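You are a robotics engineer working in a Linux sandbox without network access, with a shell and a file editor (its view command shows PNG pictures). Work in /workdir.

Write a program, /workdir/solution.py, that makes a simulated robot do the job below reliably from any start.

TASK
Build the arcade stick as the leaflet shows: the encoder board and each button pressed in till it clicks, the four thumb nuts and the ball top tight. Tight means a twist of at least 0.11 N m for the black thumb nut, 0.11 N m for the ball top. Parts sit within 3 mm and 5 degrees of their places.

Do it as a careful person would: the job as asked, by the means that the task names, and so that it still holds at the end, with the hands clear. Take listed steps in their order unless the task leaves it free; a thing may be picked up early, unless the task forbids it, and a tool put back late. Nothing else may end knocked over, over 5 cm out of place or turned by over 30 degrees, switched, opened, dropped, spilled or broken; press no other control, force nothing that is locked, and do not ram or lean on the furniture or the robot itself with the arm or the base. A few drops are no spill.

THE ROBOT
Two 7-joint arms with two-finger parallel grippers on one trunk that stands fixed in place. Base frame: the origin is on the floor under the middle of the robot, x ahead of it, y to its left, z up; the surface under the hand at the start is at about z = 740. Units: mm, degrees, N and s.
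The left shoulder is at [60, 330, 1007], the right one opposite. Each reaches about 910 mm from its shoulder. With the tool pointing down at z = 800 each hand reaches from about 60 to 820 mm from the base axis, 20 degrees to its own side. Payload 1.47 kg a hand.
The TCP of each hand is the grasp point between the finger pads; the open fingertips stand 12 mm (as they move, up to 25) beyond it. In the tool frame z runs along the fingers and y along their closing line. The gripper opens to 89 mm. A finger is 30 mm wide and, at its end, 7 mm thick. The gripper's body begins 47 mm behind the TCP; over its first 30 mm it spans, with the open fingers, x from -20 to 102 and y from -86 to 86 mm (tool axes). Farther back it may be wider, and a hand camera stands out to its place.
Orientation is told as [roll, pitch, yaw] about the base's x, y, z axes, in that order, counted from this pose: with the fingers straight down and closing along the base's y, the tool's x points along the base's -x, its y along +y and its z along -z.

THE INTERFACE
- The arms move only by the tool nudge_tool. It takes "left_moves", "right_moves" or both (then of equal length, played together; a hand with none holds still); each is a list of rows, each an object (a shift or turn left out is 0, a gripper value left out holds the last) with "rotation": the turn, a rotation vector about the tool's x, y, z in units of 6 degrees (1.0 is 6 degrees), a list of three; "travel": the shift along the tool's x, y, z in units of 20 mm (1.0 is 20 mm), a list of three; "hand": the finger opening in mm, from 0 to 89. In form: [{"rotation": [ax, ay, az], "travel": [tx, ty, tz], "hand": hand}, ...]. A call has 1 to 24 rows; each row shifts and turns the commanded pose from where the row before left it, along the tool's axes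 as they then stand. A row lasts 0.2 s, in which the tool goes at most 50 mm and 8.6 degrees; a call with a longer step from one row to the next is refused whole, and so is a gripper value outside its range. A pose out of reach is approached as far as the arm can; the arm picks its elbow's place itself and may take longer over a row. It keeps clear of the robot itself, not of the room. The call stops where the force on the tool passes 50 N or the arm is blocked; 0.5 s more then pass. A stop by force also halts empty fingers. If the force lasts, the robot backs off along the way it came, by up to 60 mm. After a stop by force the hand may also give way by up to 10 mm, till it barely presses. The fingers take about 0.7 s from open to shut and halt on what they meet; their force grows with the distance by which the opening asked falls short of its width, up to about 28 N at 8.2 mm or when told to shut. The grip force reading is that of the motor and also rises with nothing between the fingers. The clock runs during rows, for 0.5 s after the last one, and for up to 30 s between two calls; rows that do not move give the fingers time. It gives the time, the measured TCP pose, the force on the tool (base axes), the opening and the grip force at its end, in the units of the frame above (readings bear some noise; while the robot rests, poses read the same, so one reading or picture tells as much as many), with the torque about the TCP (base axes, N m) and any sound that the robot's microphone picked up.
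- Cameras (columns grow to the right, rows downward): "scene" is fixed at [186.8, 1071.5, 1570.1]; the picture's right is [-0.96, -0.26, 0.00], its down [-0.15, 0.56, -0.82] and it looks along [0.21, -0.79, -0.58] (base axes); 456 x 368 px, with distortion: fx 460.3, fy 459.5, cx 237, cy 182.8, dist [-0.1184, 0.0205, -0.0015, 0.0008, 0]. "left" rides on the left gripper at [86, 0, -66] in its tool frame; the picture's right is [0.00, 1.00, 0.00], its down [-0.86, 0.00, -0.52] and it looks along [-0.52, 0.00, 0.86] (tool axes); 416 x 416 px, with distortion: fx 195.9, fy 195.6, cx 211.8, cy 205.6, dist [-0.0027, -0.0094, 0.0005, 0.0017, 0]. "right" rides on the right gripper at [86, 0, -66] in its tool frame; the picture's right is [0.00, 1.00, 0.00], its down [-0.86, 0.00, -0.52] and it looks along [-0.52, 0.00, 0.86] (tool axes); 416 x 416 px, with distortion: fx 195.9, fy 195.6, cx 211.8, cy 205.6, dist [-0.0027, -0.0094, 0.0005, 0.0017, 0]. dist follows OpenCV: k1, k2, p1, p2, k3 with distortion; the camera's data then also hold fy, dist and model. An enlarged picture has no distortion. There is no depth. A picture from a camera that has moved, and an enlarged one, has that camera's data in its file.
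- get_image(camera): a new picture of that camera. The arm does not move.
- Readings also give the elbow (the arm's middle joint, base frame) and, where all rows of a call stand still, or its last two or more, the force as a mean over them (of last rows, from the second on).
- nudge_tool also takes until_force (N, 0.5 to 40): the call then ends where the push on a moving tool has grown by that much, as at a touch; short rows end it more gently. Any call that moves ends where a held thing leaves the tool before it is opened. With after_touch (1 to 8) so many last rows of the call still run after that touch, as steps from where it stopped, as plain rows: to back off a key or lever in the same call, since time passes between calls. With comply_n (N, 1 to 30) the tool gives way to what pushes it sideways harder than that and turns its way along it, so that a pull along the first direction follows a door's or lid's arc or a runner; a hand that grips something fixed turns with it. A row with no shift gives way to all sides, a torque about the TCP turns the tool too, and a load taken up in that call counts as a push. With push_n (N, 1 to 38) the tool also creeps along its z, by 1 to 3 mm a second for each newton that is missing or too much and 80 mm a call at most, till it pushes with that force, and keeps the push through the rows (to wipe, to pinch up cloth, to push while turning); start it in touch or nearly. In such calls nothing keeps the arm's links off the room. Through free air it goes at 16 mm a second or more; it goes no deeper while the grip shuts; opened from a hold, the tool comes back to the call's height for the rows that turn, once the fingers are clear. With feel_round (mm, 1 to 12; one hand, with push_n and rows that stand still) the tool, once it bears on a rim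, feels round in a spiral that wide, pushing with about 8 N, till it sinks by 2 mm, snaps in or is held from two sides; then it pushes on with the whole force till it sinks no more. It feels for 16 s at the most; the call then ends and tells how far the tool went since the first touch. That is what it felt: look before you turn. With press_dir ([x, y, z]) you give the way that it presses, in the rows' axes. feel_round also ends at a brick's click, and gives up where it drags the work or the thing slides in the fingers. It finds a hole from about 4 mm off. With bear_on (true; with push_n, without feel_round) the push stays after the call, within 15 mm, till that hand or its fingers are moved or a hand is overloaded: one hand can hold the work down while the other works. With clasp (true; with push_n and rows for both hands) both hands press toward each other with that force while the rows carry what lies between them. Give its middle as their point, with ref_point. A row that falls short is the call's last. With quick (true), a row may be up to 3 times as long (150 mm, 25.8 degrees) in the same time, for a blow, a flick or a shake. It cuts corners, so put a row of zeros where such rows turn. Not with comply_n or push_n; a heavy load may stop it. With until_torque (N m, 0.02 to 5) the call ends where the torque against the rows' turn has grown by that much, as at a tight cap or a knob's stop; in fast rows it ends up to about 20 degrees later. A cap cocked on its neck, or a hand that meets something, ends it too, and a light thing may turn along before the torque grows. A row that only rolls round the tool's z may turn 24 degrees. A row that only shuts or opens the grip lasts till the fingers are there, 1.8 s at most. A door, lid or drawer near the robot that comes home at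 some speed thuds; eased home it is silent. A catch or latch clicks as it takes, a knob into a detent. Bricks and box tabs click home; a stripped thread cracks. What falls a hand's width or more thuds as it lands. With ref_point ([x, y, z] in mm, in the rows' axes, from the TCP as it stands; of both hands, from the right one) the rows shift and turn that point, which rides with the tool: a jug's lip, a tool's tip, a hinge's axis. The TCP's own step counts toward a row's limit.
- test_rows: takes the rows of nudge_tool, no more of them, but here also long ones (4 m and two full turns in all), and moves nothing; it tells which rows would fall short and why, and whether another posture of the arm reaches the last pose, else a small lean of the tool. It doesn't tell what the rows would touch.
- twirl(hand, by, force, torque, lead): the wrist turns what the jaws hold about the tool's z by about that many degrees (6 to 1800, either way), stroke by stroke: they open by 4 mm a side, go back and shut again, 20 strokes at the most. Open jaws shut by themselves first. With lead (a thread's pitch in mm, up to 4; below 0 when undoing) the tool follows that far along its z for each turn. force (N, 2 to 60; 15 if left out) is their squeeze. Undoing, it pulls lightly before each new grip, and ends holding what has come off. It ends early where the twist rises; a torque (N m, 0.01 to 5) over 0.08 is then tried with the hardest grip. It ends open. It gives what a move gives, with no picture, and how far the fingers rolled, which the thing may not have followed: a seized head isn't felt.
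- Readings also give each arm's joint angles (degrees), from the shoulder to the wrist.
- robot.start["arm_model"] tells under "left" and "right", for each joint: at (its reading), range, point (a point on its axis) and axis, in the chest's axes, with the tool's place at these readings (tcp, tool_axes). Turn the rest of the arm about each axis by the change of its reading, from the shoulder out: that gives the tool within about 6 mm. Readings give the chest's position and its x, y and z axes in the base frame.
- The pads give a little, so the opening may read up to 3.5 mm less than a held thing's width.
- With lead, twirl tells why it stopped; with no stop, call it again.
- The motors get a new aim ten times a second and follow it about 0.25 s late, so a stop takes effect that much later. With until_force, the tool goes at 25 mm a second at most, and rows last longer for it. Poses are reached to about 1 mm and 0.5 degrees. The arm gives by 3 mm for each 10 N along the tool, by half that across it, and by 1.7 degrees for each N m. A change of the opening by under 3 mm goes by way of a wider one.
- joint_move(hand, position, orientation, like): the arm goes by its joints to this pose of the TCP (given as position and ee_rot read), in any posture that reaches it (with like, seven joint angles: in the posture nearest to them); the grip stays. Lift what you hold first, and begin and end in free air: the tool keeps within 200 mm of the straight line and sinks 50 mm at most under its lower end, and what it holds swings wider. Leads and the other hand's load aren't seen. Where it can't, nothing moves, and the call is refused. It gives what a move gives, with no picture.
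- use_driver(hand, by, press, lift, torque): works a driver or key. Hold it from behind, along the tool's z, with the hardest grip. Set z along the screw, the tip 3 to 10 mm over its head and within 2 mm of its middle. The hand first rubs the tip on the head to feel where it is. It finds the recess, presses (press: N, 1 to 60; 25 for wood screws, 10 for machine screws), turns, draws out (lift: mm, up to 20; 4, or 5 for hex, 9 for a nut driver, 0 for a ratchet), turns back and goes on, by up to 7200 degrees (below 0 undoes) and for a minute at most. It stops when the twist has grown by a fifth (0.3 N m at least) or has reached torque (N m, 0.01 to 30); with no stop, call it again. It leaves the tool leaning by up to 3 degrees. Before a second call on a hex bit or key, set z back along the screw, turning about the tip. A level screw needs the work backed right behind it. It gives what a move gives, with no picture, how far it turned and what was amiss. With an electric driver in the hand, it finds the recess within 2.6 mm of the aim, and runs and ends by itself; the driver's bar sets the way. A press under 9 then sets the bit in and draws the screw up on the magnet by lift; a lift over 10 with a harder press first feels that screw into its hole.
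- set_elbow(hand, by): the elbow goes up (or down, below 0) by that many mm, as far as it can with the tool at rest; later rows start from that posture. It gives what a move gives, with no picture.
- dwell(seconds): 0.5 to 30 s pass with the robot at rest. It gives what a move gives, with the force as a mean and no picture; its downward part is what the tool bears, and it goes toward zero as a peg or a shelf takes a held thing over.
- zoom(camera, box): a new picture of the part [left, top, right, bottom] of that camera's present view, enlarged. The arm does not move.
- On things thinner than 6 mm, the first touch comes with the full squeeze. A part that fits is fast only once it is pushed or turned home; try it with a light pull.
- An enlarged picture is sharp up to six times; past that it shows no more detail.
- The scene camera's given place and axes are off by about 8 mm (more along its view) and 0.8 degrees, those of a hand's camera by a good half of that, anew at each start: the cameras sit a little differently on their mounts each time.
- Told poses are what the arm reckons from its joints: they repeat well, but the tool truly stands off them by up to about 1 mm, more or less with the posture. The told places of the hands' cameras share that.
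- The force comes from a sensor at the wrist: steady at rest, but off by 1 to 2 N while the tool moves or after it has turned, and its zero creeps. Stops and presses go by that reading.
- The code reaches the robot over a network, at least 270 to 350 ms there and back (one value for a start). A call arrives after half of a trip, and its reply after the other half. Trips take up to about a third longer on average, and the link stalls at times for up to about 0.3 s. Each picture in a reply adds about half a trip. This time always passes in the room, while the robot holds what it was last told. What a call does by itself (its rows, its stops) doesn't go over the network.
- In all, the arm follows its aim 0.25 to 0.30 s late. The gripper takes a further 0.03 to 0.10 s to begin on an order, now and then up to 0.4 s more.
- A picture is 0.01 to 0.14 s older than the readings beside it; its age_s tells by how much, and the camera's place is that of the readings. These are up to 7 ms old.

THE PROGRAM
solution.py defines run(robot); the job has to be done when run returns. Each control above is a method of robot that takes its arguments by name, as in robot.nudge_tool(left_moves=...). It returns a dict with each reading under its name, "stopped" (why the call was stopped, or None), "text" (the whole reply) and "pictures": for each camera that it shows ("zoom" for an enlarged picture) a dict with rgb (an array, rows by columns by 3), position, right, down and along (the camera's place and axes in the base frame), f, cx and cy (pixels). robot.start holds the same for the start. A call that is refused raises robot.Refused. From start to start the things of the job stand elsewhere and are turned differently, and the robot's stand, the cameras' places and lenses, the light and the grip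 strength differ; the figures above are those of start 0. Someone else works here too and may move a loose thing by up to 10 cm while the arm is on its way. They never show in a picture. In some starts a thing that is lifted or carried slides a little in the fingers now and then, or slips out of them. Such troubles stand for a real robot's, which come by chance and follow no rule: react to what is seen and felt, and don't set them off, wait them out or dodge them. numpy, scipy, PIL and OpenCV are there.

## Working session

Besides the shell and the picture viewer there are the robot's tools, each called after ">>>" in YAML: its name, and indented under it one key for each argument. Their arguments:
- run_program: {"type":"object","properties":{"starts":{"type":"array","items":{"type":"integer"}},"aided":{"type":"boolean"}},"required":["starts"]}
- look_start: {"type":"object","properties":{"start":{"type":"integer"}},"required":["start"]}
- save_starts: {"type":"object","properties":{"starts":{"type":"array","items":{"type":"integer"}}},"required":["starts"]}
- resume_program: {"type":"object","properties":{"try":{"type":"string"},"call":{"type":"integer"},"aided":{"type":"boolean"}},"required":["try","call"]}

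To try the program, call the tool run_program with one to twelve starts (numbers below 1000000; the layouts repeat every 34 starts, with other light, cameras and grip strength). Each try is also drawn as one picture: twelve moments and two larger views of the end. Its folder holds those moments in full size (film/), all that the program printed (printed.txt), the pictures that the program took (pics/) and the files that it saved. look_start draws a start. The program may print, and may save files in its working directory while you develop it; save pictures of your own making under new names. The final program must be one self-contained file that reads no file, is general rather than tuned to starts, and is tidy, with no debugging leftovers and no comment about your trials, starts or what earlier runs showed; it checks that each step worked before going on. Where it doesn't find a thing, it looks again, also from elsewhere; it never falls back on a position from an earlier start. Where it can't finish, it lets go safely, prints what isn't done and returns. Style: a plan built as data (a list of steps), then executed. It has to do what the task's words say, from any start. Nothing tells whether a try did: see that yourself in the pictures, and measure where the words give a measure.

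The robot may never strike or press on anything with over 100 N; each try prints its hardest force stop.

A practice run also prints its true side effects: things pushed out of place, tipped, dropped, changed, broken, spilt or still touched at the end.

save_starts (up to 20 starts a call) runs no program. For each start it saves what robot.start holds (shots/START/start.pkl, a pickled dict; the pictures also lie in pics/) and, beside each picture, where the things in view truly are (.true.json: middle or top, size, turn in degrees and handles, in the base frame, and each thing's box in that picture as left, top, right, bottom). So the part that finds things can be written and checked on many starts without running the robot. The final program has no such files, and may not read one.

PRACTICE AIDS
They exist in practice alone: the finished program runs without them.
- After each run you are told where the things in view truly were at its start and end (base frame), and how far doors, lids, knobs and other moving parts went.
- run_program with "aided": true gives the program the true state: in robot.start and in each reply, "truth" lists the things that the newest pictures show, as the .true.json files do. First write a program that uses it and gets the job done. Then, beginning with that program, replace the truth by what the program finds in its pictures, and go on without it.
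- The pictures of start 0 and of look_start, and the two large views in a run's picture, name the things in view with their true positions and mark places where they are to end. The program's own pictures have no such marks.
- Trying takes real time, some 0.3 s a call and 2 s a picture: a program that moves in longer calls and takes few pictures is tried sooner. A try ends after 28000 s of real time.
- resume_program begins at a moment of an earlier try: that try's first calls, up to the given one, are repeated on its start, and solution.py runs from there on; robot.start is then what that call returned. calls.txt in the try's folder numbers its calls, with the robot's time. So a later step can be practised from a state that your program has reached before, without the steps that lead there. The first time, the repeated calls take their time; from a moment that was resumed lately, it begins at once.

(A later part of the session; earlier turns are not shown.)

```bash
cd /workdir && cat src/20_view.py src/25_find.py src/30_know.py
```

```text
# ---------------------------------------------------------------- pictures

CAMERA = Pose(vec(86.4, 0, -66), vec([0, -0.8559, -0.5171], [1, 0, 0], [0, -0.5171, 0.8559]))


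def sample(image, uv):
    """Image values at pixel places of any shape (..., 2)."""
    flat = uv.reshape(-1, uv.shape[-2], 2).astype(np.float32)
    out = cv2.remap(image, flat, None, cv2.INTER_LINEAR, borderMode=cv2.BORDER_REPLICATE)
    return out.reshape(uv.shape[:-1] + image.shape[2:])


class View:
    """An undistorted picture with its camera's pose."""

    def __init__(self, picture, tool, mount):
        self.rgb = cv2.GaussianBlur(np.asarray(picture["rgb"], np.float32), (0, 0), 0.7)
        self.gray = self.rgb.mean(axis=2)
        self.size = vec(*self.gray.shape[::-1])
        self.told_f, self.centre = picture["f"], vec(picture["cx"], picture["cy"])
        self.tool = tool
        self.set_mount(mount)

    def set_mount(self, mount):
        self.pose = self.tool @ CAMERA.varied(mount[:6])
        self.f = self.told_f * (1 + mount[6] / 100)

    def project(self, points):
        local = (points - self.pose.p) @ self.pose.R
        return local[..., :2] / np.maximum(local[..., 2:], 1.0) * self.f + self.centre

    def ray(self, uv):
        xy = (np.asarray(uv, float) - self.centre) / self.f
        return unit(np.concatenate([xy, np.ones_like(xy[..., :1])], -1) @ self.pose.R.T)

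    def on_level(self, uv, z):
        ray = self.ray(uv)
        return self.pose.p + ray * (z - self.pose.p[2]) / ray[..., 2:]

    def scale(self, point):
        """Pixels to a mm at that point."""
        return self.f / max((point - self.pose.p) @ self.pose.axis, 1.0)

    def inside(self, uv, margin=2):
        return ((uv > margin) & (uv < self.size - 1 - margin)).all(-1)

    def trace(self, edges):
        """Where edge samples lie in the picture, and their normals there."""
        uv = self.project(edges[:, :3])
        along = unit(self.project(edges[:, :3] + 0.1 * edges[:, 3:6]) - uv)
        return uv, np.column_stack([-along[:, 1], along[:, 0]])

    @cached_property
    def tones(self):
        """The picture with its shadows brightened."""
        return 16 * np.sqrt(self.rgb + 4)

    @cached_property
    def grain(self):
        return edge_grain(self.tones)


def doubled(normal):
    """A direction with its angle doubled, so that it equals its opposite."""
    return np.stack([normal[..., 0] ** 2 - normal[..., 1] ** 2, 2 * normal[..., 0] * normal[..., 1]], -1)


def edge_grain(image):
    """The doubled direction of the edges at each pixel, nearly of length 1 where they stand out of the noise."""
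    slope = np.stack(np.gradient(image, axis=(1, 0)), -1)
    strength = cv2.GaussianBlur((slope ** 2).sum((2, 3)), (0, 0), 0.8)
    return cv2.GaussianBlur(doubled(slope).sum(2), (0, 0), 0.8) / (strength + 6 * np.median(strength) + 20)[..., None]


def match_edges(view, edges, reach, image=None, least=2.0):
    """Seeks each edge sample within reach pixels: its place, its normal, and if it is seen.

    In a given gray image the edges' polarity counts; else any change of colour does.
    """
    uv, normal = view.trace(edges)
    steps = np.arange(-round(reach * 2) - 2, round(reach * 2) + 3) / 2
    profile = sample(view.tones if image is None else image, uv[:, None] + normal[:, None] * steps[:, None])
    slope = profile[:, 2:] - profile[:, :-2]
    slope = norm(slope) if image is None else slope * edges[:, 6:7]
    before, here, after, steps = slope[:, :-2], slope[:, 1:-1], slope[:, 2:], steps[2:-2]
    merit = np.where((here >= before) & (here > after), here, 0) * (1 - 0.5 * (steps / (reach + 0.5)) ** 2)
    rows, best = np.arange(len(uv)), merit.argmax(1)
    a, b, c = before[rows, best], here[rows, best], after[rows, best]
    offset = steps[best] + np.clip(0.25 * (c - a) / np.maximum(2 * b - a - c, 1e-6), -0.5, 0.5)
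    return uv + normal * offset[:, None], normal, (merit[rows, best] > least) & view.inside(uv)


# ---------------------------------------------------------------- the case

RIM = rectangle(0, 0, -1, *CASE_HALF, 1, 50, 12)
MAT_TINT = np.float32([-2.5, 1.5, 1.5])


def ground_of(view, z, pitch, border=20):
    """A level grid over what the view shows at height z."""
    ends = view.on_level((corners(1, 1)[:, :2] + 1) * view.size / 2, z)
    low, high = np.maximum(ends.min(0), view.pose.p - 420) - border, np.minimum(ends.max(0), view.pose.p + 420) + border
    return np.dstack(np.meshgrid(np.arange(low[0], high[0], pitch), np.arange(low[1], high[1], pitch), [z], indexing="ij"))


def faces_camera(view, edges, up=Z):
    """Whether the upright wall under each edge sample is turned toward the camera."""
    return ((view.pose.p - edges[:, :3]) * np.cross(edges[:, 3:6], up)).sum(1) > -2


def search_level(view, edges, z, yaws, pitch, image=None):
    """The level pose at height z at which the edge samples match the picture best, and its score."""
    half = int(norm(edges[:, :2]).max() / pitch) + 2
    grid = ground_of(view, z, pitch, half * pitch)
    uv = view.project(grid)
    if image is None:
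        slope = -edge_grain(sample(view.tones, uv)) * [1, -1]
    else:
        slope = np.dstack(np.gradient(cv2.GaussianBlur(sample(image, uv), (0, 0), 1.0)))
        slope /= norm(slope)[..., None] + 3
    slope, best = np.float32(slope * view.inside(uv)[..., None]), (None, -1.0)
    for yaw in yaws:
        turned = placed(edges, Pose(np.zeros(3), turn(Z * yaw)))
        normal = np.cross(turned[:, 3:6], Z)[:, :2]
        kernel = np.zeros((2 * half + 1, 2 * half + 1, 2), np.float32)
        cells = np.round(turned[:, :2] / pitch).astype(int) + half
        np.add.at(kernel, (cells[:, 0], cells[:, 1]), doubled(normal) if image is None else normal * turned[:, 6:7])
        score = cv2.matchTemplate(slope, kernel, cv2.TM_CCORR) / len(edges)
        if score.max() > best[1]:
            row, column = np.unravel_index(score.argmax(), score.shape)
            best = Pose(grid[row + half, column + half], turn(Z * yaw)), score.max()
    return best


def calibrate(views, case):
    """The camera's mount and the case's pose that best explain the rim in all views."""
    def moved(x):
        return case.varied(np.r_[x[7:10], 0, 0, x[10]])

    def misses(x):
        rim = moved(x)(RIM[:, :3])
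        out = [x[:7] * [0.05, 0.05, 0.05, 0.5, 0.5, 0.5, 5]]
        for view, (found, normal, seen) in zip(views, matches):
            view.set_mount(x[:7])
            out.append(((view.project(rim) - found) * normal).sum(1)[seen])
        return np.concatenate(out)

    x = np.zeros(11)
    for reach in (16, 10, 5, 2, 2):
        edges, matches = placed(RIM, moved(x)), []
        for view in views:
            view.set_mount(x[:7])
            found, normal, seen = match_edges(view, edges, reach, view.rgb @ MAT_TINT if reach > 2 else view.gray, 4)
            matches.append((found, normal, seen & ~faces_camera(view, edges)))
        x = least_squares(misses, x, loss="cauchy", f_scale=reach / 3).x
    return x[:7], moved(x), np.mean(np.abs(misses(x)) < 0.7)


# ---------------------------------------------------------------- recognising parts

FREE = np.eye(6)
LEVEL = FREE[[0, 1, 5]]
HUES = {"red": 0, "yellow": 50, "green": 130, "blue": 222}
SURE = 1.0          # the score of a part that has been seen closely
SMALL_PARTS = (LARGE, BALL, SMALL, NUT, SLEEVE)


@dataclass(eq=False)
class Thing:
    kind: Kind
    pose: Pose
    colour: str = ""
    score: float = 0.0

    @property
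    def hull(self):
        return self.pose(self.kind.hull)

    @property
    def foot(self):
        return vec(*self.pose.p[:2], self.hull[:, 2].min())

    @property
    def blocks(self):
        top = Pose(vec(*self.pose.p[:2], self.hull[:, 2].max()), turn(Z * self.pose.yaw))
        if self.kind.profile:
            return [Block(top, radius=norm((self.hull - top.p)[:, :2]).max())]
        half = vec(*self.kind.size[:2]) / 2
        if self.kind is LEVER:
            return [Block(top + Z * -43, half), Block(top, radius=5)]
        return [Block(top, half)]

    def overlaps(self, other):
        return any(a.blocks[0].aside(b.pose.p) < min(b.kind.size[0] / 3, 5) for a, b in ((self, other), (other, self)))


def doubt(thing):
    return -thing.score


def grid_of(*ranges):
    """All combinations of values; a range is 0 or (half its width, its step)."""
    axes = [np.arange(-(r[0] // r[1]), r[0] // r[1] + 1) * r[1] if r else [0.0] for r in ranges]
    return np.stack(np.meshgrid(*axes), -1).reshape(-1, len(ranges))


def best_change(views, thing, changes):
    """The thing after that one of the changes of its pose with which its edges match the views best."""
    turns = Rotation.from_rotvec(changes[:, 3:], degrees=True).as_matrix() if changes[:, 3:].any() else None
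    scores = 0
    for view in views:
        edges = placed(thing.kind.edges(view, thing.pose), thing.pose)
        uv, normal = view.trace(edges)
        if turns is None:
            uv = uv + (view.project(thing.pose.p + changes[:, :3]) - view.project(thing.pose.p))[:, None]
        else:
            uv = view.project((edges[:, :3] - thing.pose.p) @ turns.transpose(0, 2, 1) + thing.pose.p + changes[:, None, :3])
        scores = scores + sample(view.grain, uv).reshape(len(uv), -1) @ doubled(normal).ravel() / len(edges)
    return replace(thing, pose=thing.pose.varied(changes[scores.argmax()]), score=scores.max() / len(views))


def refine(views, thing, freedom, reaches=(1.6, 0.9, 0.6)):
    """Fits the thing's edges to the views along the rows of freedom; the score is the share that is found."""
    pose = thing.pose
    for reach in reaches:
        parts = []
        for view in views:
            edges, scale = placed(thing.kind.edges(view, pose), pose), view.scale(pose.p)
            found, normal, seen = match_edges(view, edges, max(1.5, reach * scale))
            trust = seen * np.clip(4 * (sample(view.grain, found) * doubled(normal)).sum(1) - 0.5, 0, 1)
            points, normal = edges[:, :3], normal / max(1.0, 0.4 * scale)
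            moves = freedom[:, None, :3] + np.cross(np.radians(freedom[:, None, 3:]), points - pose.p)
            uv = view.project(points)
            parts.append((((view.project(points + moves) - uv) * normal).sum(2).T, ((found - uv) * normal).sum(1), trust))
        slopes, misses, trust = map(np.concatenate, zip(*parts))
        x = np.zeros(len(freedom))
        for slack in (3 * reach, 2 * reach, reach, reach):
            weighted = slopes.T * trust / (1 + ((misses - slopes @ x) / slack) ** 2)
            x = np.linalg.solve(weighted @ slopes + 0.02 * np.eye(len(x)), weighted @ misses)
        shares = [np.mean(trust * np.exp(-(misses - slopes @ x) ** 2)) for slopes, misses, trust in parts]
        pose = pose.varied(x @ freedom)
    return replace(thing, pose=pose, score=(np.mean(shares) + np.min(shares)) / 2)


def in_depth(first, second, thing):
    """Finds the height and lean of a thing that fits the first view; the views may disagree a little sideways."""
    ray = unit(thing.pose.p - first.pose.p)
    across = unit(np.cross(ray, thing.pose.p - second.pose.p))
    ways = vec([*ray, 0, 0, 0], [*across, 0, 0, 0], *FREE[3:5])
    if thing.kind.leans:
        thing = best_change([first, second], thing, grid_of((30, 2), 0, (24, 4), (24, 4)) @ ways)
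        thing = best_change([first, second], thing, grid_of((3, 1), (3, 1), (3, 1), 0, 0, (3, 1.5)))
        return refine([first, second], thing, FREE, (2.5, 1.6, 0.9, 0.6))
    moved = best_change([second], thing, grid_of((26, 0.7), (2, 0.25), 0, 0) @ ways)
    slack = across * ((moved.pose.p - thing.pose.p) @ across)
    second = copy.copy(second)
    second.pose += -slack
    return refine([first, second], replace(moved, pose=moved.pose + -slack), FREE[[0, 1, 2, 5]])


def recognise(views, kinds, foot, levels=(), reach=10.0):
    """The best guess at what rests near foot. With two views, guesses that rest on one of the levels go first."""
    first, guesses = views[0], []
    step = np.clip(3 / first.scale(foot), 0.8, 1.4)
    shifts = grid_of((reach, step), (reach, step), 0, 0, 0, 0)
    for kind in kinds:
        rough = sorted((best_change([first], Thing(kind, rest + foot), shifts) for rest in kind.rests), key=doubt)
        for thing in rough[:3] + [t for t in rough[3:] if kind.profile and abs(t.pose.axis[2]) > 0.9]:
            thing = refine([first], thing, FREE if kind.leans and len(views) == 1 else LEVEL, (2, 1))
            if len(views) == 2:
                thing = in_depth(*views, thing)
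                rise = min((level - thing.foot[2] for level in levels), key=abs, default=99)
                if abs(rise) < 2.2 and not kind.leans:
                    thing.pose = Pose(first.on_level(first.project(thing.pose.p), thing.pose.p[2] + rise), thing.pose.R)
                elif not kind.leans:
                    thing.score *= 0.7
            guesses.append(thing)
    best = min(guesses, key=doubt)
    return replace(best, colour=colour_at(first, best.pose.p, 0.42 * min(best.kind.size[:2])))


def colour_at(view, point, radius):
    """Names the colour round a point by its richest pixels, or its tone by what lies about it."""
    uv, scale = view.project(point), view.scale(point)
    disc = np.vstack([circle(0, 0, 0, radius * share, 0, 16)[:, :2] for share in (0.4, 0.6, 0.8, 1)])
    pixels = sample(view.rgb, uv + disc * scale)
    richness = np.ptp(pixels, axis=1) / (pixels.max(1) + 25)
    if np.percentile(richness, 75) > 0.38:
        hue = cv2.cvtColor(pixels[richness >= np.median(richness)].mean(0)[None, None], cv2.COLOR_RGB2HSV)[0, 0, 0]
        return min(HUES, key=lambda name: abs(wrap(hue - HUES[name])))
    around = np.percentile(sample(view.gray, uv + circle(0, 0, 0, radius + 14, 0)[:, :2] * scale), 70)
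    return ("black", "gray", "white")[np.searchsorted([0.7, 1.05], np.median(pixels) / around)]


def blobs(view, z):
    """Places at height z where something small differs from its ground."""
    grid = ground_of(view, z, 2.0)
    uv = view.project(grid)
    top = np.uint8(np.minimum(sample(view.tones, uv), 255))
    places = []
    for window, spread in ((31, 4.5), (17, 2.0)):
        odd = np.minimum(norm(np.float32(top) - cv2.medianBlur(top, window)) / 30, 1)
        odd = cv2.GaussianBlur(odd, (0, 0), spread) * view.inside(uv, 6)
        for place in grid[(odd >= cv2.dilate(odd, np.ones((9, 9)))) & (odd > 0.22 + 0.012 * (31 - window))]:
            if all(norm(place - other) > 9 for other in places):
                places.append(place)
    return places


def lookalikes(colour):
    return [kind for kind in SMALL_PARTS if colour in kind.colours]


def stands_out(view, thing):
    """How far the thing differs from its ground on all sides, and that ground is plain: 0 to 1."""
    middle, ways = view.project(thing.pose.p), circle(0, 0, 0, 1, 0, 24)[:, :2]
    rim = view.project(thing.hull) - middle
    rim = rim[(rim @ ways.T).argmax(0)]
    inner, outer = sample(view.tones, middle + 0.75 * rim), sample(view.tones, middle + rim + 6 * ways * view.scale(thing.pose.p))
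    plain = (norm(outer[:, None] - outer) < 30).mean(1).max()
    return np.minimum(norm(inner - outer) / 14, 1).mean() ** 2 * (1 + plain) / 2


def small_thing(view, foot):
    """A guess at what a blob of the view is, by its colour and its edges."""
    thing = recognise([view], lookalikes(colour_at(view, foot + Z * 8, 7)), foot, reach=9)
    if thing.kind in (NUT, SLEEVE):
        thing.score *= stands_out(view, thing)
    thing.score *= thing.colour in thing.kind.colours
    return thing


def single_thing(view, kind, level):
    """The best match in the view for a part that there is only one of, with its foot at that height."""
    middle = Pose(vec(*view.pose.p[:2], level + kind.size[2] / 2))
    edges, pitch = kind.edges(view, middle), 4.0 if kind is PANEL else 2.0
    pose, _ = search_level(view, edges, middle.p[2] + np.median(edges[:, 2]), range(0, kind.symmetry or 1, 5), pitch)
    return refine([view], Thing(kind, Pose(vec(*pose.p[:2], middle.p[2]), pose.R)), LEVEL, (2 * pitch, 2, 1))


def in_fingers(view, thing):
    """A held thing as its hand's camera sees it; its distance from the camera is taken on trust."""
    ray, closing = unit(thing.pose.p - view.pose.p), view.tool.R[:, 1]
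    ways = vec([*np.cross(closing, ray), 0, 0, 0], [*closing, 0, 0, 0], [*ray, 0, 0, 0], [0, 0, 0, *closing])
    ways[3] *= thing.kind is not BALL
    unmoved = refine([view], thing, ways)
    moved = best_change([view], thing, grid_of((12, 0.3), 0, (6, 3), 0) @ ways)
    moved = refine([view], best_change([view], moved, grid_of((3, 0.3), 0, (4, 2), (24, 3)) @ ways), ways)
    seen = moved if moved.score > unmoved.score + 0.05 else unmoved
    return replace(seen, pose=seen.pose + ray * ((thing.pose.p - seen.pose.p) @ ray))
```

```bash
cd /workdir && cat src/50_grasp.py src/60_finder.py
```

```text
# ---------------------------------------------------------------- grasps

PAD = 15.7          # half the width of a finger
HAND_GAP = 1.2      # what each of two hands leaves free beside a part's waist


@dataclass(eq=False)
class Grasp:
    pose: Pose
    width: float
    cost: float
    opening: float = 0.0
    gap: float = 0.0


def holds(thing):
    """The ways to hold the thing: cost, tool axes, the point between the fingertips, and which end is held."""
    kind, pose = thing.kind, thing.pose
    if abs(pose.axis[2]) < 0.6:
        # One end of a lying part is left sticking out at the back of the hand, for the other hand to take.
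        for end, depth, shift in itertools.product((-1, 1), (6, 4.5, 3), (0, 6) if kind is SLEEVE else (0,)):
            along = pose.axis * end
            closing = unit(np.cross(along, Z))
            axes = np.column_stack([along, closing, np.cross(along, closing)])
            yield 1.5 * (end + 1) + 6 - depth + shift / 3, axes, pose(Z * kind.waist) + axes @ [PAD + HAND_GAP + shift, 0, depth], end
        return
    for yaw, aside in itertools.product(range(90, 450, kind.symmetry or 15), (0, 6, -6, 11, -11)):
        cost = 0 if aside == 0 else 3 + abs(aside) / 5
        if pose.axis[2] < 0:
            axes = pose.R @ turn(Z * yaw)
            yield cost, axes, pose(Z * (kind.waist - HAND_GAP)) + axes[:, 0] * aside, -1
            continue
        for (rise, z), lean in itertools.product(enumerate(np.linspace(*kind.grip_z, 3)), (0, 10, -10, 20, -20)):
            axes = pose.R @ down(yaw, lean)
            yield cost + 1.2 * rise + abs(lean) / 4, axes, pose(Z * z) + axes[:, 0] * aside, 1


def best_grasp(arm, thing, blocks, failed):
    """The grasp that is plainest and keeps clearest of the blocks, unlike those that failed; None if out of reach."""
    grasps, best = [], None
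    for cost, axes, tips, end in holds(thing):
        width = thing.kind.width(end)
        grasps += [Grasp(Pose(tips - axes[:, 2] * fingertip(width), axes), width, cost + extra, width + play)
                   for play, extra in ((11, 0), (7, 1), (4, 2.5))]
    for grasp in sorted(grasps, key=lambda g: g.cost):
        if best and grasp.cost >= best.cost:
            break
        if not arm.chain.within_reach(grasp.pose):
            continue
        grasp.gap = clearance(blocks, grasp.pose, grasp.opening)
        grasp.cost += max(0, 3.5 - grasp.gap) ** 2 / 2
        grasp.cost += 5 * sum(norm(pose.p - grasp.pose.p) < 15 and abs(pose.R[:, 1] @ grasp.pose.R[:, 1]) > 0.85
                              for pose in failed)
        if best is None or grasp.cost < best.cost:
            grasp.cost += arm.effort(grasp.pose + Z * 110, grasp.pose) / 200
            if grasp.cost < (best.cost if best else np.inf):
                best = grasp
    return best


def hook(side, roll, along, yaw):
    """The tool's pose in the panel's frame, and its opening, with a long edge caught between its slanted fingers."""
    opening = (3.7 + 7 * np.cos(np.radians(roll))) / np.sin(np.radians(roll))
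    axes = turn(Y * side * roll) @ down(yaw)
    lower_pad = vec(0, np.sign(axes[0, 1]) * side * opening / 2, fingertip(opening) - 7)
    return Pose(vec(side * CASE_HALF[0], along, -1.5) - axes @ lower_pad, axes), opening


class Clasp:
    """Both hands on the panel's long edges, each gap mm outside its edge."""
    OPEN, SHUT = 5.0, -3.0
    BALANCE = 4.5       # where the panel's weight acts, along its y

    def __init__(self, arms, panel, route, blocks):
        """Chooses how to hook on so that the hands keep clear and can follow the route."""
        self.arms, self.panel, self.gap, options = arms, panel, self.OPEN, []
        for shift in (0, 8, -8):
            hooks = [self.best_hook(arm, self.BALANCE + shift, route, blocks) for arm in arms]
            options.append((sum(grasp.cost for grasp in hooks) + abs(shift) / 4, hooks))
        self.hooks = dict(zip(arms, min(options, key=lambda option: option[0])[1]))

    def best_hook(self, arm, along, route, blocks):
        side, grasps = np.sign(self.panel.R[1, 0] + 0.5 * self.panel.R[0, 0]) * arm.side, []
        for roll, yaw in itertools.product((22, 26, 18, 30), (90, 270)):
            pose, opening = hook(side, roll, along, yaw)
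            if arm.effort(*(place @ pose for place in route)) < np.inf:
                gap = clearance(blocks, self.panel @ (pose + X * side * self.OPEN), opening)
                grasps.append(Grasp(pose, 0, abs(roll - 22) / 4 + max(0, 3.5 - gap) ** 2, opening, gap))
        if not grasps:
            raise Trouble("the panel's way is out of reach")
        return min(grasps, key=lambda grasp: grasp.cost)

    def tool(self, arm, panel=None, gap=None):
        pose = self.hooks[arm].pose
        return (panel or self.panel) @ (pose + X * np.sign(pose.p[0]) * (self.gap if gap is None else gap))

    def move(self, panel, gap, step, **options):
        """Takes both hands along with the panel's pose; tells whether nothing stopped them."""
        path = between(self.panel, panel, step, 2.5, int(abs(gap - self.gap)))
        gaps = np.linspace(self.gap, gap, len(path) + 1)[1:]
        for first in range(0, len(path), 24):
            part = list(zip(path, gaps))[first:first + 24]
            ways = {arm: [self.tool(arm, *state) for state in part] for arm in self.arms}
            rows = {f"{arm.name}_moves": rows_of([arm.aim] + way) for arm, way in ways.items()}
            reply = self.arms[0].call("nudge_tool", **rows, **options)
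            for arm, way in ways.items():
                arm.note(reply)
                arm.keep_aim(way[-1])
            self.panel, self.gap = part[-1]
            if reply["stopped"]:
                self.panel += Z * np.mean([arm.pose.p[2] - way[-1].p[2] for arm, way in ways.items()])
                return False
        return True

    def go(self, panel, gap, step):
        if not self.move(panel, gap, step):
            raise Trouble(f"the hands were stopped with the panel: {self.arms[0].stopped}")

    def sight(self, panel):
        """The panel as both cameras see it near that pose."""
        views = [arm.look(panel(Y * 50 * np.sign(self.hooks[arm].pose.R[1, 0])), 220) for arm in self.arms]
        return refine(views, Thing(PANEL, panel), FREE, (6, 3, 1.6, 0.9))


# ---------------------------------------------------------------- looking about

RIM_HEIGHT = 740 - TABLE
SURVEY = [(x, y, 350) for x, y in ((115, -335), (-120, -335), (-120, -55), (-120, 235), (115, 235), (115, -55))]
SEARCH = [(x, y, 290) for y in (-400, -200, 0, 200, 370) for x in (-170, 0, 190)]


class Finder:
    """Moves the hands' cameras about and keeps the model of the room up to date."""

    def __init__(self, robot):
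        self.arms = Arm(robot, "left"), Arm(robot, "right")
        self.room = None

    def other(self, arm):
        return self.arms[arm is self.arms[0]]

    def by_reach(self, *places):
        """The arms in the order in which they suit the first place, and the others if they can."""
        def strain(arm):
            strains = [abs(norm((place - arm.chain.shoulder)[:2]) - 460) for place in places]
            return max(150, strains[0], min(max(strains), 240)) + strains[0] / 100 + 20 * arm.parked
        return sorted(self.arms, key=strain)

    def use(self, arm):
        """Gives that arm the table to itself."""
        self.park(self.other(arm))
        return arm

    def park(self, arm):
        if not arm.parked:
            self.travel(arm, Pose(arm.chain.shoulder + [350, 25 + 65 * arm.side, 300], down(180)))
            arm.parked = True

    def rise(self, arm):
        arm.go(self.room.above(arm.aim, arm.held), step=20)

    def travel(self, arm, pose, target=None, opening=None):
        """Goes over everything on the table to the pose, or to the first place above it that is as high."""
        blocks, end = self.room.blocks(target), self.room.above(pose, arm.held)
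        self.rise(arm)
        straight = between(arm.aim, end, 30, 8)
        if len(straight) > 4 or abs(arm.joints[2]) > 25 or any(clearance(blocks, place, 60) < 0 for place in straight[:-1]):
            self.swing_over(arm, end, blocks)
        arm.go(end, step=30, opening=opening)
        if opening is not None and abs(arm.opening - opening) > 1:
            arm.grip(opening)
        if norm(arm.pose.p - end.p) > 6:
            raise NoWay(f"the {arm.name} arm falls short of a pose")

    def swing_over(self, arm, end, blocks):
        """Goes by the joints to the pose or to just above it, by the first route that is clear and that the robot takes."""
        start, hub = arm.pose, arm.chain.shoulder + [340, -130 * arm.side, 20]
        routes = [[end], [arm.halfway(end), end], [start + Z * 70, end + Z * 70], [Pose(hub, start.R), end],
                  [Pose(hub, end.R), end], [Pose(hub, start.R), Pose(hub, end.R), end], [Pose(hub, down(180)), end]]
        least = min(6, arm.chain.wall_gap(arm.chain.forward(arm.joints)[1]),
                    *(clearance(blocks, place, arm.opening) for place in (start, end))) - 3
        for route in routes:
            if swing_gap(arm, route, blocks) > least:
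                with contextlib.suppress(NoWay):
                    return [arm.swing_to(place) for place in route]
        raise NoWay(f"the {arm.name} arm finds no clear way")

    def view_from(self, arm, point, height, slant=0, leans=(13, 0, 26, -12), yaws=range(0, 360, 30), target=None):
        """Brings the camera that high over the point and slant aside; tells whether the arm can."""
        blocks, options = self.room.obstacles(target), []
        for (rank, lean), yaw in itertools.product(enumerate(leans), yaws):
            axes, eye = down(yaw, lean), point + turn(Z * yaw) @ [-slant, 0, height]
            pose = Pose(eye - axes @ CAMERA.p, axes)
            pose = self.room.above(pose)
            sight = np.linspace(point + Z * 2, eye, 40)[:20]
            hidden = slant > 0 and any(block.distance(sight).min() < 4 for block in blocks if block.aside(point) < 90)
            options.append((150 * rank + 500 * hidden + pose.turn_to(arm.pose), pose))
        fits = (pose for _, pose in sorted(options, key=lambda option: option[0])
                if clearance(blocks, pose, 80) > 6 and arm.effort(pose) < np.inf)
        for pose in itertools.islice(fits, 6):
            with contextlib.suppress(NoWay):
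                self.travel(arm, pose, target, opening=80)
                return True
        return False

    def find_case(self):
        """Finds the case in a wide view, and at which end the lever's seat is."""
        arm, axes = self.use(self.arms[0]) if self.room else self.arms[0], down(180, 13)
        for x, y in ((460, 110), (400, 300), (560, 110)):
            arm.swing_to(Pose(vec(x, y, RIM_HEIGHT + 315) - axes @ CAMERA.p, axes))
            view = arm.look(None, 0.5)
            case, score = search_level(view, RIM, RIM_HEIGHT, range(-90, 90, 3), 3.0, view.rgb @ MAT_TINT)
            if score > 0.6:
                view, shifts = arm.look(case.p, 300), grid_of((6, 1), (6, 1), 0, 0, 0, 0)
                ends = [Thing(LEVER_SEAT, case.varied(vec(0, 0, 0, 0, 0, yaw))) for yaw in (0, 180)]
                return max(ends, key=lambda end: best_change([view], end, shifts).score).pose
        raise Trouble("the case is not to be seen")

    def calibrate(self, arm):
        """Finds how the camera sits on the hand from views of the case's rim, and feels that rim's height."""
        case, views, biases = self.room.case, [], []
        bearing = heading(case.p - arm.chain.shoulder)
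        arm.mount, arm.camera_bias = np.zeros(7), np.zeros(6)
        for yaw, lean, slant in ((180, 13, 0), (120, 30, -30), (45, 13, 0), (240, 0, 30), (315, 13, 0)):
            if any(self.view_from(self.use(arm), case.p, 260, slant, (lean, lean + 10, lean - 10), [bearing + turned])
                   for turned in (yaw, (yaw + 180) / 2)):
                views.append(arm.look(case.p, 340))
                biases.append(views[-1].tool.p - arm.pose.p)
        if len(views) < 3:
            raise Trouble("the case cannot be seen from enough sides")
        arm.mount, case, share = calibrate(views, case)
        if share < 0.5:
            raise Trouble("the views of the case do not agree")
        bias = np.mean(biases, axis=0)
        rim = self.probe(arm, case([2 - CASE_HALF[0], 30 * arm.side, 0]) - bias, 8, 8)
        if abs(rim) > 5:
            raise Trouble("the case's rim is not where it was seen")
        arm.camera_bias[:3] = bias - Z * rim
        return case + -arm.camera_bias[:3]

    def probe(self, arm, point, above, below):
        """Feels with shut fingers how far over the point the first thing is, between these limits."""
        poses = sorted((Pose(point + Z * fingertip(0), down(yaw)) for yaw in arm.aim.yaw + np.arange(0, 360, 45)),
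                       key=arm.pose.turn_to)
        pose = next((pose for pose in poses if arm.effort(pose) < np.inf), poses[0])
        self.travel(arm, pose + Z * (above + 5), opening=0)
        arm.home_in(pose + Z * (above + 2), step=10)
        return arm.feel(pose + Z * -below) - below

    def watch_case(self, arm):
        """Follows the case, which may have been shifted."""
        room = self.room
        if self.view_from(self.use(arm), room.case.p, 260):
            rise = Z * (DECK if room.closed else -1)
            seen = refine([arm.look(room.case.p, 340)], Thing(OUTLINE, room.case + rise), LEVEL, (4, 2, 1))
            if seen.score < 0.55:
                view = arm.look(None, 0.5)
                pose, _ = search_level(view, OUTLINE.marks, seen.pose.p[2], room.case.yaw + np.arange(-45, 46, 3), 3.0)
                seen = refine([arm.look(pose.p, 340)], Thing(OUTLINE, pose), LEVEL, (6, 3, 2, 1))
            if seen.score > 0.55:
                room.move_case(seen.pose + -rise)

    def scan(self, x, y, height):
        point = self.room.mat([x, y, MAT])
        for arm, yaws in itertools.product(self.by_reach(point + Y * 60), (range(0, 360, 90), range(0, 360, 30))):
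            if self.view_from(self.use(arm), point, height, leans=(13, 4, 22), yaws=yaws):
                return self.room.scan(arm.look())
        return None

    def inspect(self, arm, guess):
        """What two close views show in the place of the guess, or None."""
        kind, room = guess.kind, self.room
        kinds = [kind] if kind not in SMALL_PARTS else list(dict.fromkeys([kind] + lookalikes(guess.colour)))
        width, height = max(110, 1.2 * max(kind.size) + 40), 300 if kind is PANEL else 215
        if not self.view_from(self.use(arm), guess.foot, height, target=guess):
            return None
        top = arm.look(guess.pose.p, width)
        if kind is PANEL:
            thing = single_thing(top, kind, guess.foot[2])
        else:
            thing = recognise([top], kinds, guess.foot, reach=16)
        if thing.score < 0.3 or not self.view_from(arm, thing.foot, height - 10, 135, (0, 12, -12), target=guess):
            return None
        views = [top, arm.look(thing.pose.p, width)]
        if kind is PANEL:
            thing = refine(views, thing, FREE, (8, 4, 2, 1))
        else:
            thing = recognise(views, kinds, thing.foot, room.levels(thing.foot), reach=8)
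        return thing if thing.score > 0.35 and thing.colour in (thing.kind.colours or [thing.colour]) else None

    def confirm(self, guess, *places, least=0.48):
        """Replaces a guess at a loose part by what is really there, seen by the arm that suits the places."""
        thing = self.inspect(self.by_reach(guess.pose.p, *places)[0], guess)
        self.room.forget(guess)
        if thing is None or self.room.is_fitted(thing) or thing.score < least * (thing.kind in SMALL_PARTS):
            return None
        self.room.settle(thing)
        return thing

    def find(self, kind, colour, *places):
        """Such a loose part, freshly seen. Where none is known, it looks over the table again."""
        def wanted(thing):
            return thing.kind is kind and colour in ("", thing.colour)

        def promise(thing):
            alike = thing.score < SURE and thing.kind in SMALL_PARTS and thing.colour in ([colour] if colour else kind.colours)
            return thing.score if wanted(thing) else 0.85 * thing.score * alike

        last = self.room.mat.inv(max(self.room.loose, key=promise).pose.p if self.room.loose else self.room.case.p)
        nearby = sorted(SEARCH, key=lambda viewpoint: norm(viewpoint[:2] - last[:2]))
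        for count, viewpoint in enumerate([None] + nearby + SURVEY):
            if viewpoint:
                self.scan(*viewpoint)
            least = 0.45 if count < len(nearby) else 0.2
            while guess := max((thing for thing in self.room.loose if promise(thing) > least), key=promise, default=None):
                thing = self.confirm(guess, *places, least=least + 0.03)
                if thing and wanted(thing):
                    return thing
        raise Trouble(f"no {colour} {kind.name} is to be found".replace("  ", " "))
```

```bash
cd /workdir && cat src/65_handler.py src/70_builder.py src/80_plan.py
```

```text
# ---------------------------------------------------------------- handling parts

MEETING = vec(460, 0, 1010)     # where one hand passes a part to the other


def from_above(held):
    return held.pose.axis[2] < -0.7


class Handler(Finder):
    """Picks loose parts up, turns them the right way up, carries them and sets them down."""

    def __init__(self, robot):
        super().__init__(robot)
        self.failed_grasps = []

    def pick(self, thing, *places, may_clear=True):
        """Takes the thing with the arm that suits the places, and returns that arm."""
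        choices = []
        for arm in self.by_reach(thing.pose.p, *places):
            grasp = best_grasp(arm, thing, self.room.blocks(thing), self.failed_grasps)
            if grasp:
                choices.append((grasp.cost + 4 * len(choices), arm, grasp))
            if grasp and grasp.cost < 5:
                break
        if not choices:
            raise Trouble(f"the {thing.kind.name} is out of reach")
        _, arm, grasp = min(choices, key=lambda choice: choice[0])
        if may_clear and self.clear_way(thing, grasp.pose, grasp.opening):
            return self.pick(thing, *places, may_clear=False)
        back = -grasp.pose.axis
        depth = min(thing.kind.size[2], 24) + 6
        self.travel(self.use(arm), grasp.pose + back * depth, thing, grasp.opening)
        self.failed_grasps.append(grasp.pose)
        if arm.feel(grasp.pose + back * depth, step=5, force=4) > 3:
            raise Trouble(f"the way to the {thing.kind.name} is blocked")
        self.check_still_there(arm, thing)
        arm.home_in(grasp.pose + back * (depth - 2))
        if arm.feel(grasp.pose, step=2.5, force=3) > 1.8:
            raise Trouble(f"the fingers met something beside the {thing.kind.name}")
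        arm.take(thing, grasp.width)
        self.failed_grasps.pop()
        self.room.forget(thing)
        arm.go(arm.aim + Z * 24, step=6)
        return arm

    def check_still_there(self, arm, thing):
        seen = refine([arm.look(thing.pose.p, 60 + max(thing.kind.size))], thing, LEVEL, (2.5, 1.6, 0.9))
        if seen.score < 0.25 or norm(seen.pose.p - thing.pose.p) > 3.5:
            self.failed_grasps.pop()
            raise Missing(f"the {thing.kind.name} is no longer where it was seen")

    def clear_way(self, target, pose, opening):
        """Moves a small part away that would be under the hand; tells whether there was one."""
        for guess in self.room.likely:
            if guess is not target and clearance(guess.blocks, pose, opening) < 1:
                thing = self.confirm(guess)
                if thing and thing.kind in SMALL_PARTS and clearance(thing.blocks, pose, opening) < 1:
                    self.set_down(self.turn_upright(self.pick(thing, may_clear=False)), away_from=pose.p)
                return True
        return False

    def check_hold(self, arm):
        """Makes sure that the part still sits in the fingers as it was taken."""
        held = arm.held
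        expected = replace(held, pose=arm.pose @ held.pose)
        seen = in_fingers(arm.look(expected.pose.p, 45 + 1.2 * max(held.kind.size)), expected)
        if seen.score > 0.4 and (norm(seen.pose.p - expected.pose.p) > 2.2 or seen.pose.turn_to(expected.pose) > 5):
            arm.held = replace(held, pose=arm.pose.inv @ seen.pose)
            raise Trouble(f"the {held.kind.name} has slid in the fingers")

    def turn_upright(self, arm):
        """Passes the part from hand to hand till one holds it from above, and returns that arm."""
        while not from_above(arm.held):
            arm = self.hand_over(arm)
        return arm

    def hand_over(self, giver):
        taker, held = self.other(giver), giver.held
        end_on = abs(held.pose.axis[2]) > 0.7
        axes = turn(X * -90 * giver.side) @ down(180) if end_on else down(-90 * giver.side)
        self.travel(giver, Pose(MEETING - axes @ held.pose.p, axes))
        self.check_hold(giver)
        part = replace(held, pose=giver.pose @ held.pose)
        end = np.sign(part.pose.axis[1]) * taker.side
        out, width = part.pose.axis * end, held.kind.width(end)
        axes = swing(Y * taker.side, out) @ turn(X * -90 * taker.side) @ down(180 - 90 * taker.side)
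        goal = Pose(part.pose(Z * held.kind.waist) + out * (HAND_GAP + fingertip(width)), axes)
        self.travel(taker, goal + out * 110, opening=max(width + 10, 38))
        taker.home_in(goal + out * 40, goal + out * 22, step=15)
        if taker.feel(goal, step=2, force=3) > 1.8:
            taker.go(goal + out * 110, step=15)
            raise Trouble("the hands could not meet")
        try:
            taker.take(part, width)
        except Missing:
            taker.grip(width + 10)
            taker.go(goal + out * 110, step=15)
            raise
        giver.release(12)
        giver.go(giver.aim + out * -100, step=15)
        return self.use(taker)

    def goal_for(self, arm, place, turns, wrist_free=False):
        """The tool's pose that puts the held part in the place, turned by any of these; None if there is none."""
        blocks, options = self.room.columns, []
        for yaw in turns:
            goal = place.turned(turn(Z * yaw), place.p) @ arm.held.pose.inv
            effort = arm.effort(self.room.above(goal, arm.held), goal)
            if effort < np.inf and clearance(blocks, goal, arm.opening) > 5:
                options.append((abs(arm.chain.solve(goal)[6]) if wrist_free else goal.turn_to(arm.pose) + effort, goal))
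        return min(options, key=lambda option: option[0])[1] if options else None

    def free_spot(self, near, away_from):
        """A place on the mat with room round it that both arms reach."""
        room = self.room
        spots = room.mat(grid_of((160, 16), (380, 16), 0) + [-25, 0, MAT])
        space = np.min([block.aside(spots) for block in room.obstacles()] + [10 - room.grounds[1].aside(spots)], axis=0)
        for arm in self.arms:
            space -= np.maximum(0, np.abs(norm((spots - arm.chain.shoulder)[:, :2]) - 460) - 200)
        if away_from is not None:
            space = np.minimum(space, norm(spots - away_from) - 70)
        return spots[np.argmax(np.minimum(space, 60) - norm(spots - near) / 50)]

    def set_down(self, arm, away_from=None):
        """Sets the held part on a free place of the mat, upright if it is held from above."""
        held = arm.held
        axes = TOOL_DOWN @ held.pose.R
        if from_above(held):
            axes = swing(axes[:, 2], Z) @ axes
        place = Pose(self.free_spot(arm.pose.p, away_from) - Z * (held.kind.hull @ axes[2]).min(), axes)
        goal = self.goal_for(arm, place, range(0, 360, 30))
        if goal is None:
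            raise Trouble(f"there is no place to set the {held.kind.name} down")
        self.travel(self.use(arm), goal + Z * 30)
        arm.feel(goal + Z * 14, step=5, force=3)
        arm.feel(goal + Z * -8, step=1.5)
        self.room.settle(replace(held, pose=arm.pose @ held.pose))
        arm.release(10)
        self.rise(arm)

    def fetch(self, step):
        """Takes up a part for the step so that it can be fitted: returns the arm and its pose at the seat."""
        seat = self.room.case @ step.seat
        for _ in range(4):
            arm = self.pick(self.find(step.kind, step.colour, seat.p), seat.p)
            hold = arm.held.pose
            straight = angle(hold.axis, -Z) < 3 and abs(hold.inv.p[:2]).max() < (2 if step.fit.lead else 13)
            goal = straight and self.goal_for(arm, seat, range(0, 360, step.kind.symmetry or 15), step.fit.lead > 0)
            if goal:
                return arm, goal
            self.set_down(self.turn_upright(arm))
        raise Trouble(f"the {step.kind.name} could not be taken the right way")

    def recover(self):
        """Frees both hands and lifts them clear; what they hold is set down on the mat."""
        for arm in sorted(self.arms, key=lambda arm: bool(arm.held)):
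            if arm.held:
                self.set_down(arm)
            elif not arm.parked:
                arm.release(5 if arm.opening > 3 else 0)
                self.rise(arm)


# ---------------------------------------------------------------- fitting parts

TIGHT = 0.16    # N m; the task asks for 0.11
WIGGLES = [np.zeros(3)] + [turn(Z * 137.5 * k) @ X * 0.55 * np.sqrt(k + 1) for k in range(1, 15)]


class Builder(Handler):
    """The actions that the plan's steps are made of."""

    def __init__(self, robot):
        super().__init__(robot)
        self.worker = self.arms[0]      # the arm that fits the present part

    def get_ready(self, _):
        self.room = Room(self.find_case(), self.arms)
        first, second = (self.calibrate(arm) for arm in self.arms)
        if norm(first.p - second.p) > 3:
            raise Trouble("the two cameras do not agree on the case")
        self.room = Room(between(first, second, 99, 99, 2)[0], self.arms)

    def survey(self, _):
        for viewpoint in SURVEY:
            self.scan(*viewpoint)

    def insert(self, step):
        """Fetches the part and lowers it into its seat, feeling about if it meets a rim. The hand keeps hold."""
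        arm, goal = self.fetch(step)
        fit, self.worker = step.fit, arm
        self.travel(arm, goal + Z * (fit.entry + 22))
        arm.home_in(goal + Z * (fit.entry + 18), step=12)
        self.check_hold(arm)
        arm.home_in(goal + Z * (fit.entry + 9), step=5)
        arm.clicked, height, middle, tries = False, fit.entry + 1, goal, 0
        while height > fit.caught:
            if tries == len(WIGGLES):
                raise Trouble(f"the {step.kind.name} does not go in")
            aim = middle + WIGGLES[tries]
            arm.home_in(aim + Z * (height + 2.5), step=3)
            before, height = height, fit.deepest + arm.feel(aim + Z * fit.deepest, step=1.5 if fit.entry > 30 else 1)
            middle, tries = (aim, 1) if height < before - 4 else (middle, tries + 1)
        self.room.fitted[step] = replace(arm.held, pose=self.room.case @ step.seat)

    def push_home(self, arm):
        """Presses harder and harder till there is a click; tells whether there was one."""
        for force in (9, 16, 24, 32):
            if not arm.clicked:
                arm.play([{}] * 3, push_n=force)
        return arm.clicked

    def snap_held(self, step):
        arm = self.worker
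        if not arm.held:
            raise Missing(f"the {step.kind.name} is no longer in the hand")
        arm.play([{}] * 3, push_n=8)
        if not self.push_home(arm):
            raise Missing(f"the {step.kind.name} did not click")

    def let_go(self, _):
        self.worker.release(7)
        self.worker.go(self.worker.aim + Z * 22, step=6)

    def top_of(self, step):
        return (self.room.case @ step.seat)(Z * step.kind.size[2] / 2)

    def press(self, step):
        """Presses a button that lies in its hole with the shut fingers."""
        arm, top = self.worker, self.top_of(step)
        if self.probe(self.use(arm), top, 15, 3) < -2:
            raise Missing("the button is not in its hole")
        clicked = self.push_home(arm)
        proud = (arm.pose(Z * fingertip(0)) - top)[2]
        self.rise(arm)
        if proud > 3:
            raise Missing("the button does not go into its hole")
        if not clicked and proud > 0.3:
            raise Trouble("the button did not click")

    def tighten(self, step):
        """Screws the part down till it is tight, and feels that it has come all the way."""
        arm, top, kind = self.worker, self.top_of(step), step.kind
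        if not arm.held:
            self.grip_on_thread(arm, step)
        arm.held, tight = None, False
        for _ in range(4):
            if not tight:
                arm.call("twirl", hand=arm.name, by=1800, force=15, torque=TIGHT, lead=step.fit.lead)
                tight = "torque asked for" in arm.text
        arm.go(arm.aim + Z * kind.size[2], step=8)
        proud = self.probe(arm, top, 9, 3)
        if proud < -2.5:
            raise Missing(f"the {kind.name} is not on its thread")
        if proud > 1.8 and tight:
            self.grip_on_thread(arm, step)
            arm.call("twirl", hand=arm.name, by=-540, force=30, lead=-step.fit.lead)
        if proud > 1.8 or not tight:
            raise Trouble(f"the {kind.name} has not run home")

    def grip_on_thread(self, arm, step):
        proud = self.probe(self.use(arm), self.top_of(step), 12, 3)
        if not -2.5 < proud < step.fit.caught + 2:
            raise Missing(f"the {step.kind.name} is not on its thread")
        tips = (self.room.case @ step.seat)(Z * (proud + step.kind.grip_z[0]))
        pose = Pose(tips + Z * fingertip(step.kind.width(1)), down(heading(tips - arm.chain.shoulder) + 180))
        self.travel(arm, pose + Z * (step.kind.size[2] + 5), opening=step.kind.width(1) + 9)
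        arm.feel(pose, step=3, force=3)

    def look_over(self, step):
        """Sees from two sides that the part sits in its seat."""
        expected = self.room.fitted[step]
        seen = self.inspect(self.worker, expected)
        if seen is None:
            raise Trouble(f"the {step.kind.name} cannot be seen in its seat")
        if norm(seen.pose.p - expected.pose.p) > 3.5 or angle(seen.pose.axis, Z) > 6:
            self.room.settle(seen)
            raise Missing(f"the {step.kind.name} does not sit in its seat")

    def follow_case(self, _):
        self.watch_case(self.worker)

    def lay_panel(self, step):
        """Carries the panel between both hands over the lever and lowers it on the studs."""
        for _ in range(6):
            panel, seat = self.find(PANEL, ""), self.room.case @ step.seat
            over = seat + Z * 62
            lifted = Pose(vec(*panel.pose.p[:2], over.p[2]), turn(Z * panel.pose.yaw))
            route = [panel.pose, lifted, *between(lifted, over, 100, 30), seat]
            clasp = Clasp(self.arms, panel.pose, route, self.room.blocks(panel))
            if not any(self.clear_way(panel, clasp.tool(arm), clasp.hooks[arm].opening) for arm in self.arms):
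                break
        try:
            self.hook_on(clasp, panel)
            self.carry_panel(clasp, lifted, over, seat)
        finally:
            self.unhook(clasp)
        self.room.forget(panel)
        self.room.fitted[step] = replace(panel, pose=seat)

    def hook_on(self, clasp, panel):
        for arm in sorted(self.arms, key=lambda arm: arm.parked):
            self.travel(arm, clasp.tool(arm, gap=25), panel, clasp.hooks[arm].opening)
        for arm in self.arms:
            arm.go(self.room.above(clasp.tool(arm)), step=10)
            arm.feel(clasp.tool(arm) + Z * 30, step=5, force=4)
        seen = clasp.sight(panel.pose)
        if seen.score < 0.25 or norm(seen.pose.p - panel.pose.p) > 3:
            raise Missing("the panel is no longer where it was seen")
        for arm in self.arms:
            arm.home_in(clasp.tool(arm) + Z * 18, step=5)
            if arm.feel(clasp.tool(arm), step=2, force=3) > 1.8:
                raise Trouble("a finger met something beside the panel")
        clasp.go(panel.pose, clasp.SHUT, 1)

    def carry_panel(self, clasp, lifted, over, seat):
        start = clasp.panel
        try:
            clasp.go(start + Z * 10, clasp.SHUT, 2)
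            if abs(clasp.sight(clasp.panel).pose.p[2] - clasp.panel.p[2]) > 4:
                raise Trouble("the panel did not come up with the hands")
            clasp.go(lifted, clasp.SHUT, 8)
            clasp.go(over, clasp.SHUT, 8)
            for height, step in ((22, 5), (14, 2)):
                seen = clasp.sight(clasp.panel)
                if seen.score < 0.25:
                    raise Trouble("the panel is not seen between the hands")
                goal = seat @ seen.pose.inv @ clasp.panel
                clasp.go(Pose(vec(*goal.p[:2], clasp.panel.p[2]), goal.R), clasp.SHUT, 2)
                clasp.go(goal + Z * height, clasp.SHUT, step)
            for wiggle in WIGGLES:
                clasp.move(goal + wiggle + Z * 5.5, clasp.SHUT, 0.7, until_force=3)
                if clasp.panel.p[2] < goal.p[2] + 8:
                    return
                clasp.go(goal + wiggle + Z * 12, clasp.SHUT, 2)
            raise Trouble("the panel does not go on the studs")
        except Trouble:
            if norm((clasp.panel.p - start.p)[:2]) > 10:
                clasp.go(Pose(vec(*clasp.panel.p[:2], over.p[2]), clasp.panel.R), clasp.SHUT, 5)
                clasp.go(lifted, clasp.SHUT, 8)
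            clasp.move(start, clasp.SHUT, 4, until_force=6)
            raise

    def unhook(self, clasp):
        if clasp.gap < clasp.OPEN:
            clasp.go(clasp.panel + Z * 0.5, clasp.OPEN + 2, 1)
        for arm in self.arms:
            self.rise(arm)
        for arm in self.arms:
            arm.go(arm.aim + unit((arm.aim.p - clasp.panel.p) * [1, 1, 0]) * 25 + Y * 70 * arm.side + Z * 60)
        self.worker = self.use(self.arms[0])

    def feel_panel(self, _):
        """Feels that both ends of the panel lie on the rim, and rubs an end down that has stayed on its studs."""
        for place in ([-50, 95, DECK], [50, -100, DECK]):
            point = self.room.case(place)
            if self.probe(self.worker, point, 13, 3) > 1.5:
                self.worker.play([{}] * 3, push_n=6, feel_round=4)
                raise Trouble("the panel did not lie flat")


# ---------------------------------------------------------------- the plan

@dataclass(eq=False)
class Fit:
    """How a kind of part goes in. Heights count from where it ends."""
    z: float            # of its middle, in the case's frame
    actions: tuple
    entry: float = 0    # where it can first touch its seat
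    caught: float = 0   # under this it has gone in
    deepest: float = 0  # how far the hand takes it
    lead: float = 0     # its thread's pitch


@dataclass(eq=False)
class Step:
    title: str
    actions: tuple
    kind: Kind = None
    colour: str = ""
    seat: Pose = None
    fit: Fit = None


PRESSED = Fit(-2.35, (Builder.insert, Builder.let_go, Builder.press), entry=18.4, caught=14.8, deepest=8.5)
FITS = {
    BOARD: Fit(-39.3, (Builder.insert, Builder.snap_held, Builder.let_go, Builder.look_over), 8, 2.5, -2),
    LEVER: Fit(-4, (Builder.insert, Builder.let_go, Builder.look_over), entry=17, caught=2.5, deepest=-3),
    PANEL: Fit(1.5, (Builder.lay_panel, Builder.feel_panel)),
    NUT: Fit(10, (Builder.insert, Builder.tighten), entry=9, caught=6.3, deepest=1, lead=0.7),
    LARGE: PRESSED,
    SMALL: PRESSED,
    SLEEVE: Fit(15, (Builder.insert, Builder.let_go), entry=43.5, caught=3, deepest=-2),
    WASHER: Fit(4, (Builder.insert, Builder.let_go, Builder.look_over), entry=39, caught=20, deepest=3.5),
    BALL: Fit(51, (Builder.insert, Builder.tighten), entry=8.5, caught=7, deepest=2, lead=1.0),
}


def fitting(kind, place, colour=""):
    fit = FITS[kind]
    title = f"fit the {colour + ' ' * bool(colour)}{kind.name} at {place}"
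    return Step(title, fit.actions + (Builder.follow_case,), kind, colour, Pose(vec(*place, fit.z)), fit)


PLAN = [
    Step("find the case and the parts", (Builder.get_ready, Builder.survey)),
    fitting(BOARD, (0, -42)),
    fitting(LEVER, SHAFT),
    fitting(PANEL, (0, 0)),
    *(fitting(NUT, stud) for stud in STUDS),
    *(fitting(LARGE, hole, colour) for colour, holes in LARGE_HOLES.items() for hole in holes),
    *(fitting(SMALL, hole) for hole in SMALL_HOLES),
    fitting(SLEEVE, SHAFT),
    fitting(WASHER, SHAFT),
    fitting(BALL, SHAFT),
]
ATTEMPTS = 8


def perform(builder, step):
    """Does the step's actions. One that fails is tried again; if the part has gone astray, all are."""
    actions = list(step.actions)
    for attempt in range(ATTEMPTS):
        try:
            if attempt and builder.room:
                builder.recover()
            while actions:
                actions[0](builder, step)
                actions.pop(0)
            return True
        except Trouble as trouble:
            print(f"{step.title}: {trouble}")
            if isinstance(trouble, Missing):
                builder.room.fitted.pop(step, None)
                actions = list(step.actions)
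    return False


def run(robot):
    builder = Builder(robot)
    undone = list(PLAN)
    while undone and perform(builder, undone[0]):
        undone.pop(0)
    try:
        if builder.room:
            builder.recover()
            for arm in builder.arms:
                builder.park(arm)
    except Trouble as trouble:
        print(f"the hands could not be drawn back: {trouble}")
    print("not done: " + "; ".join(step.title for step in undone) if undone else "the arcade stick is built")
```

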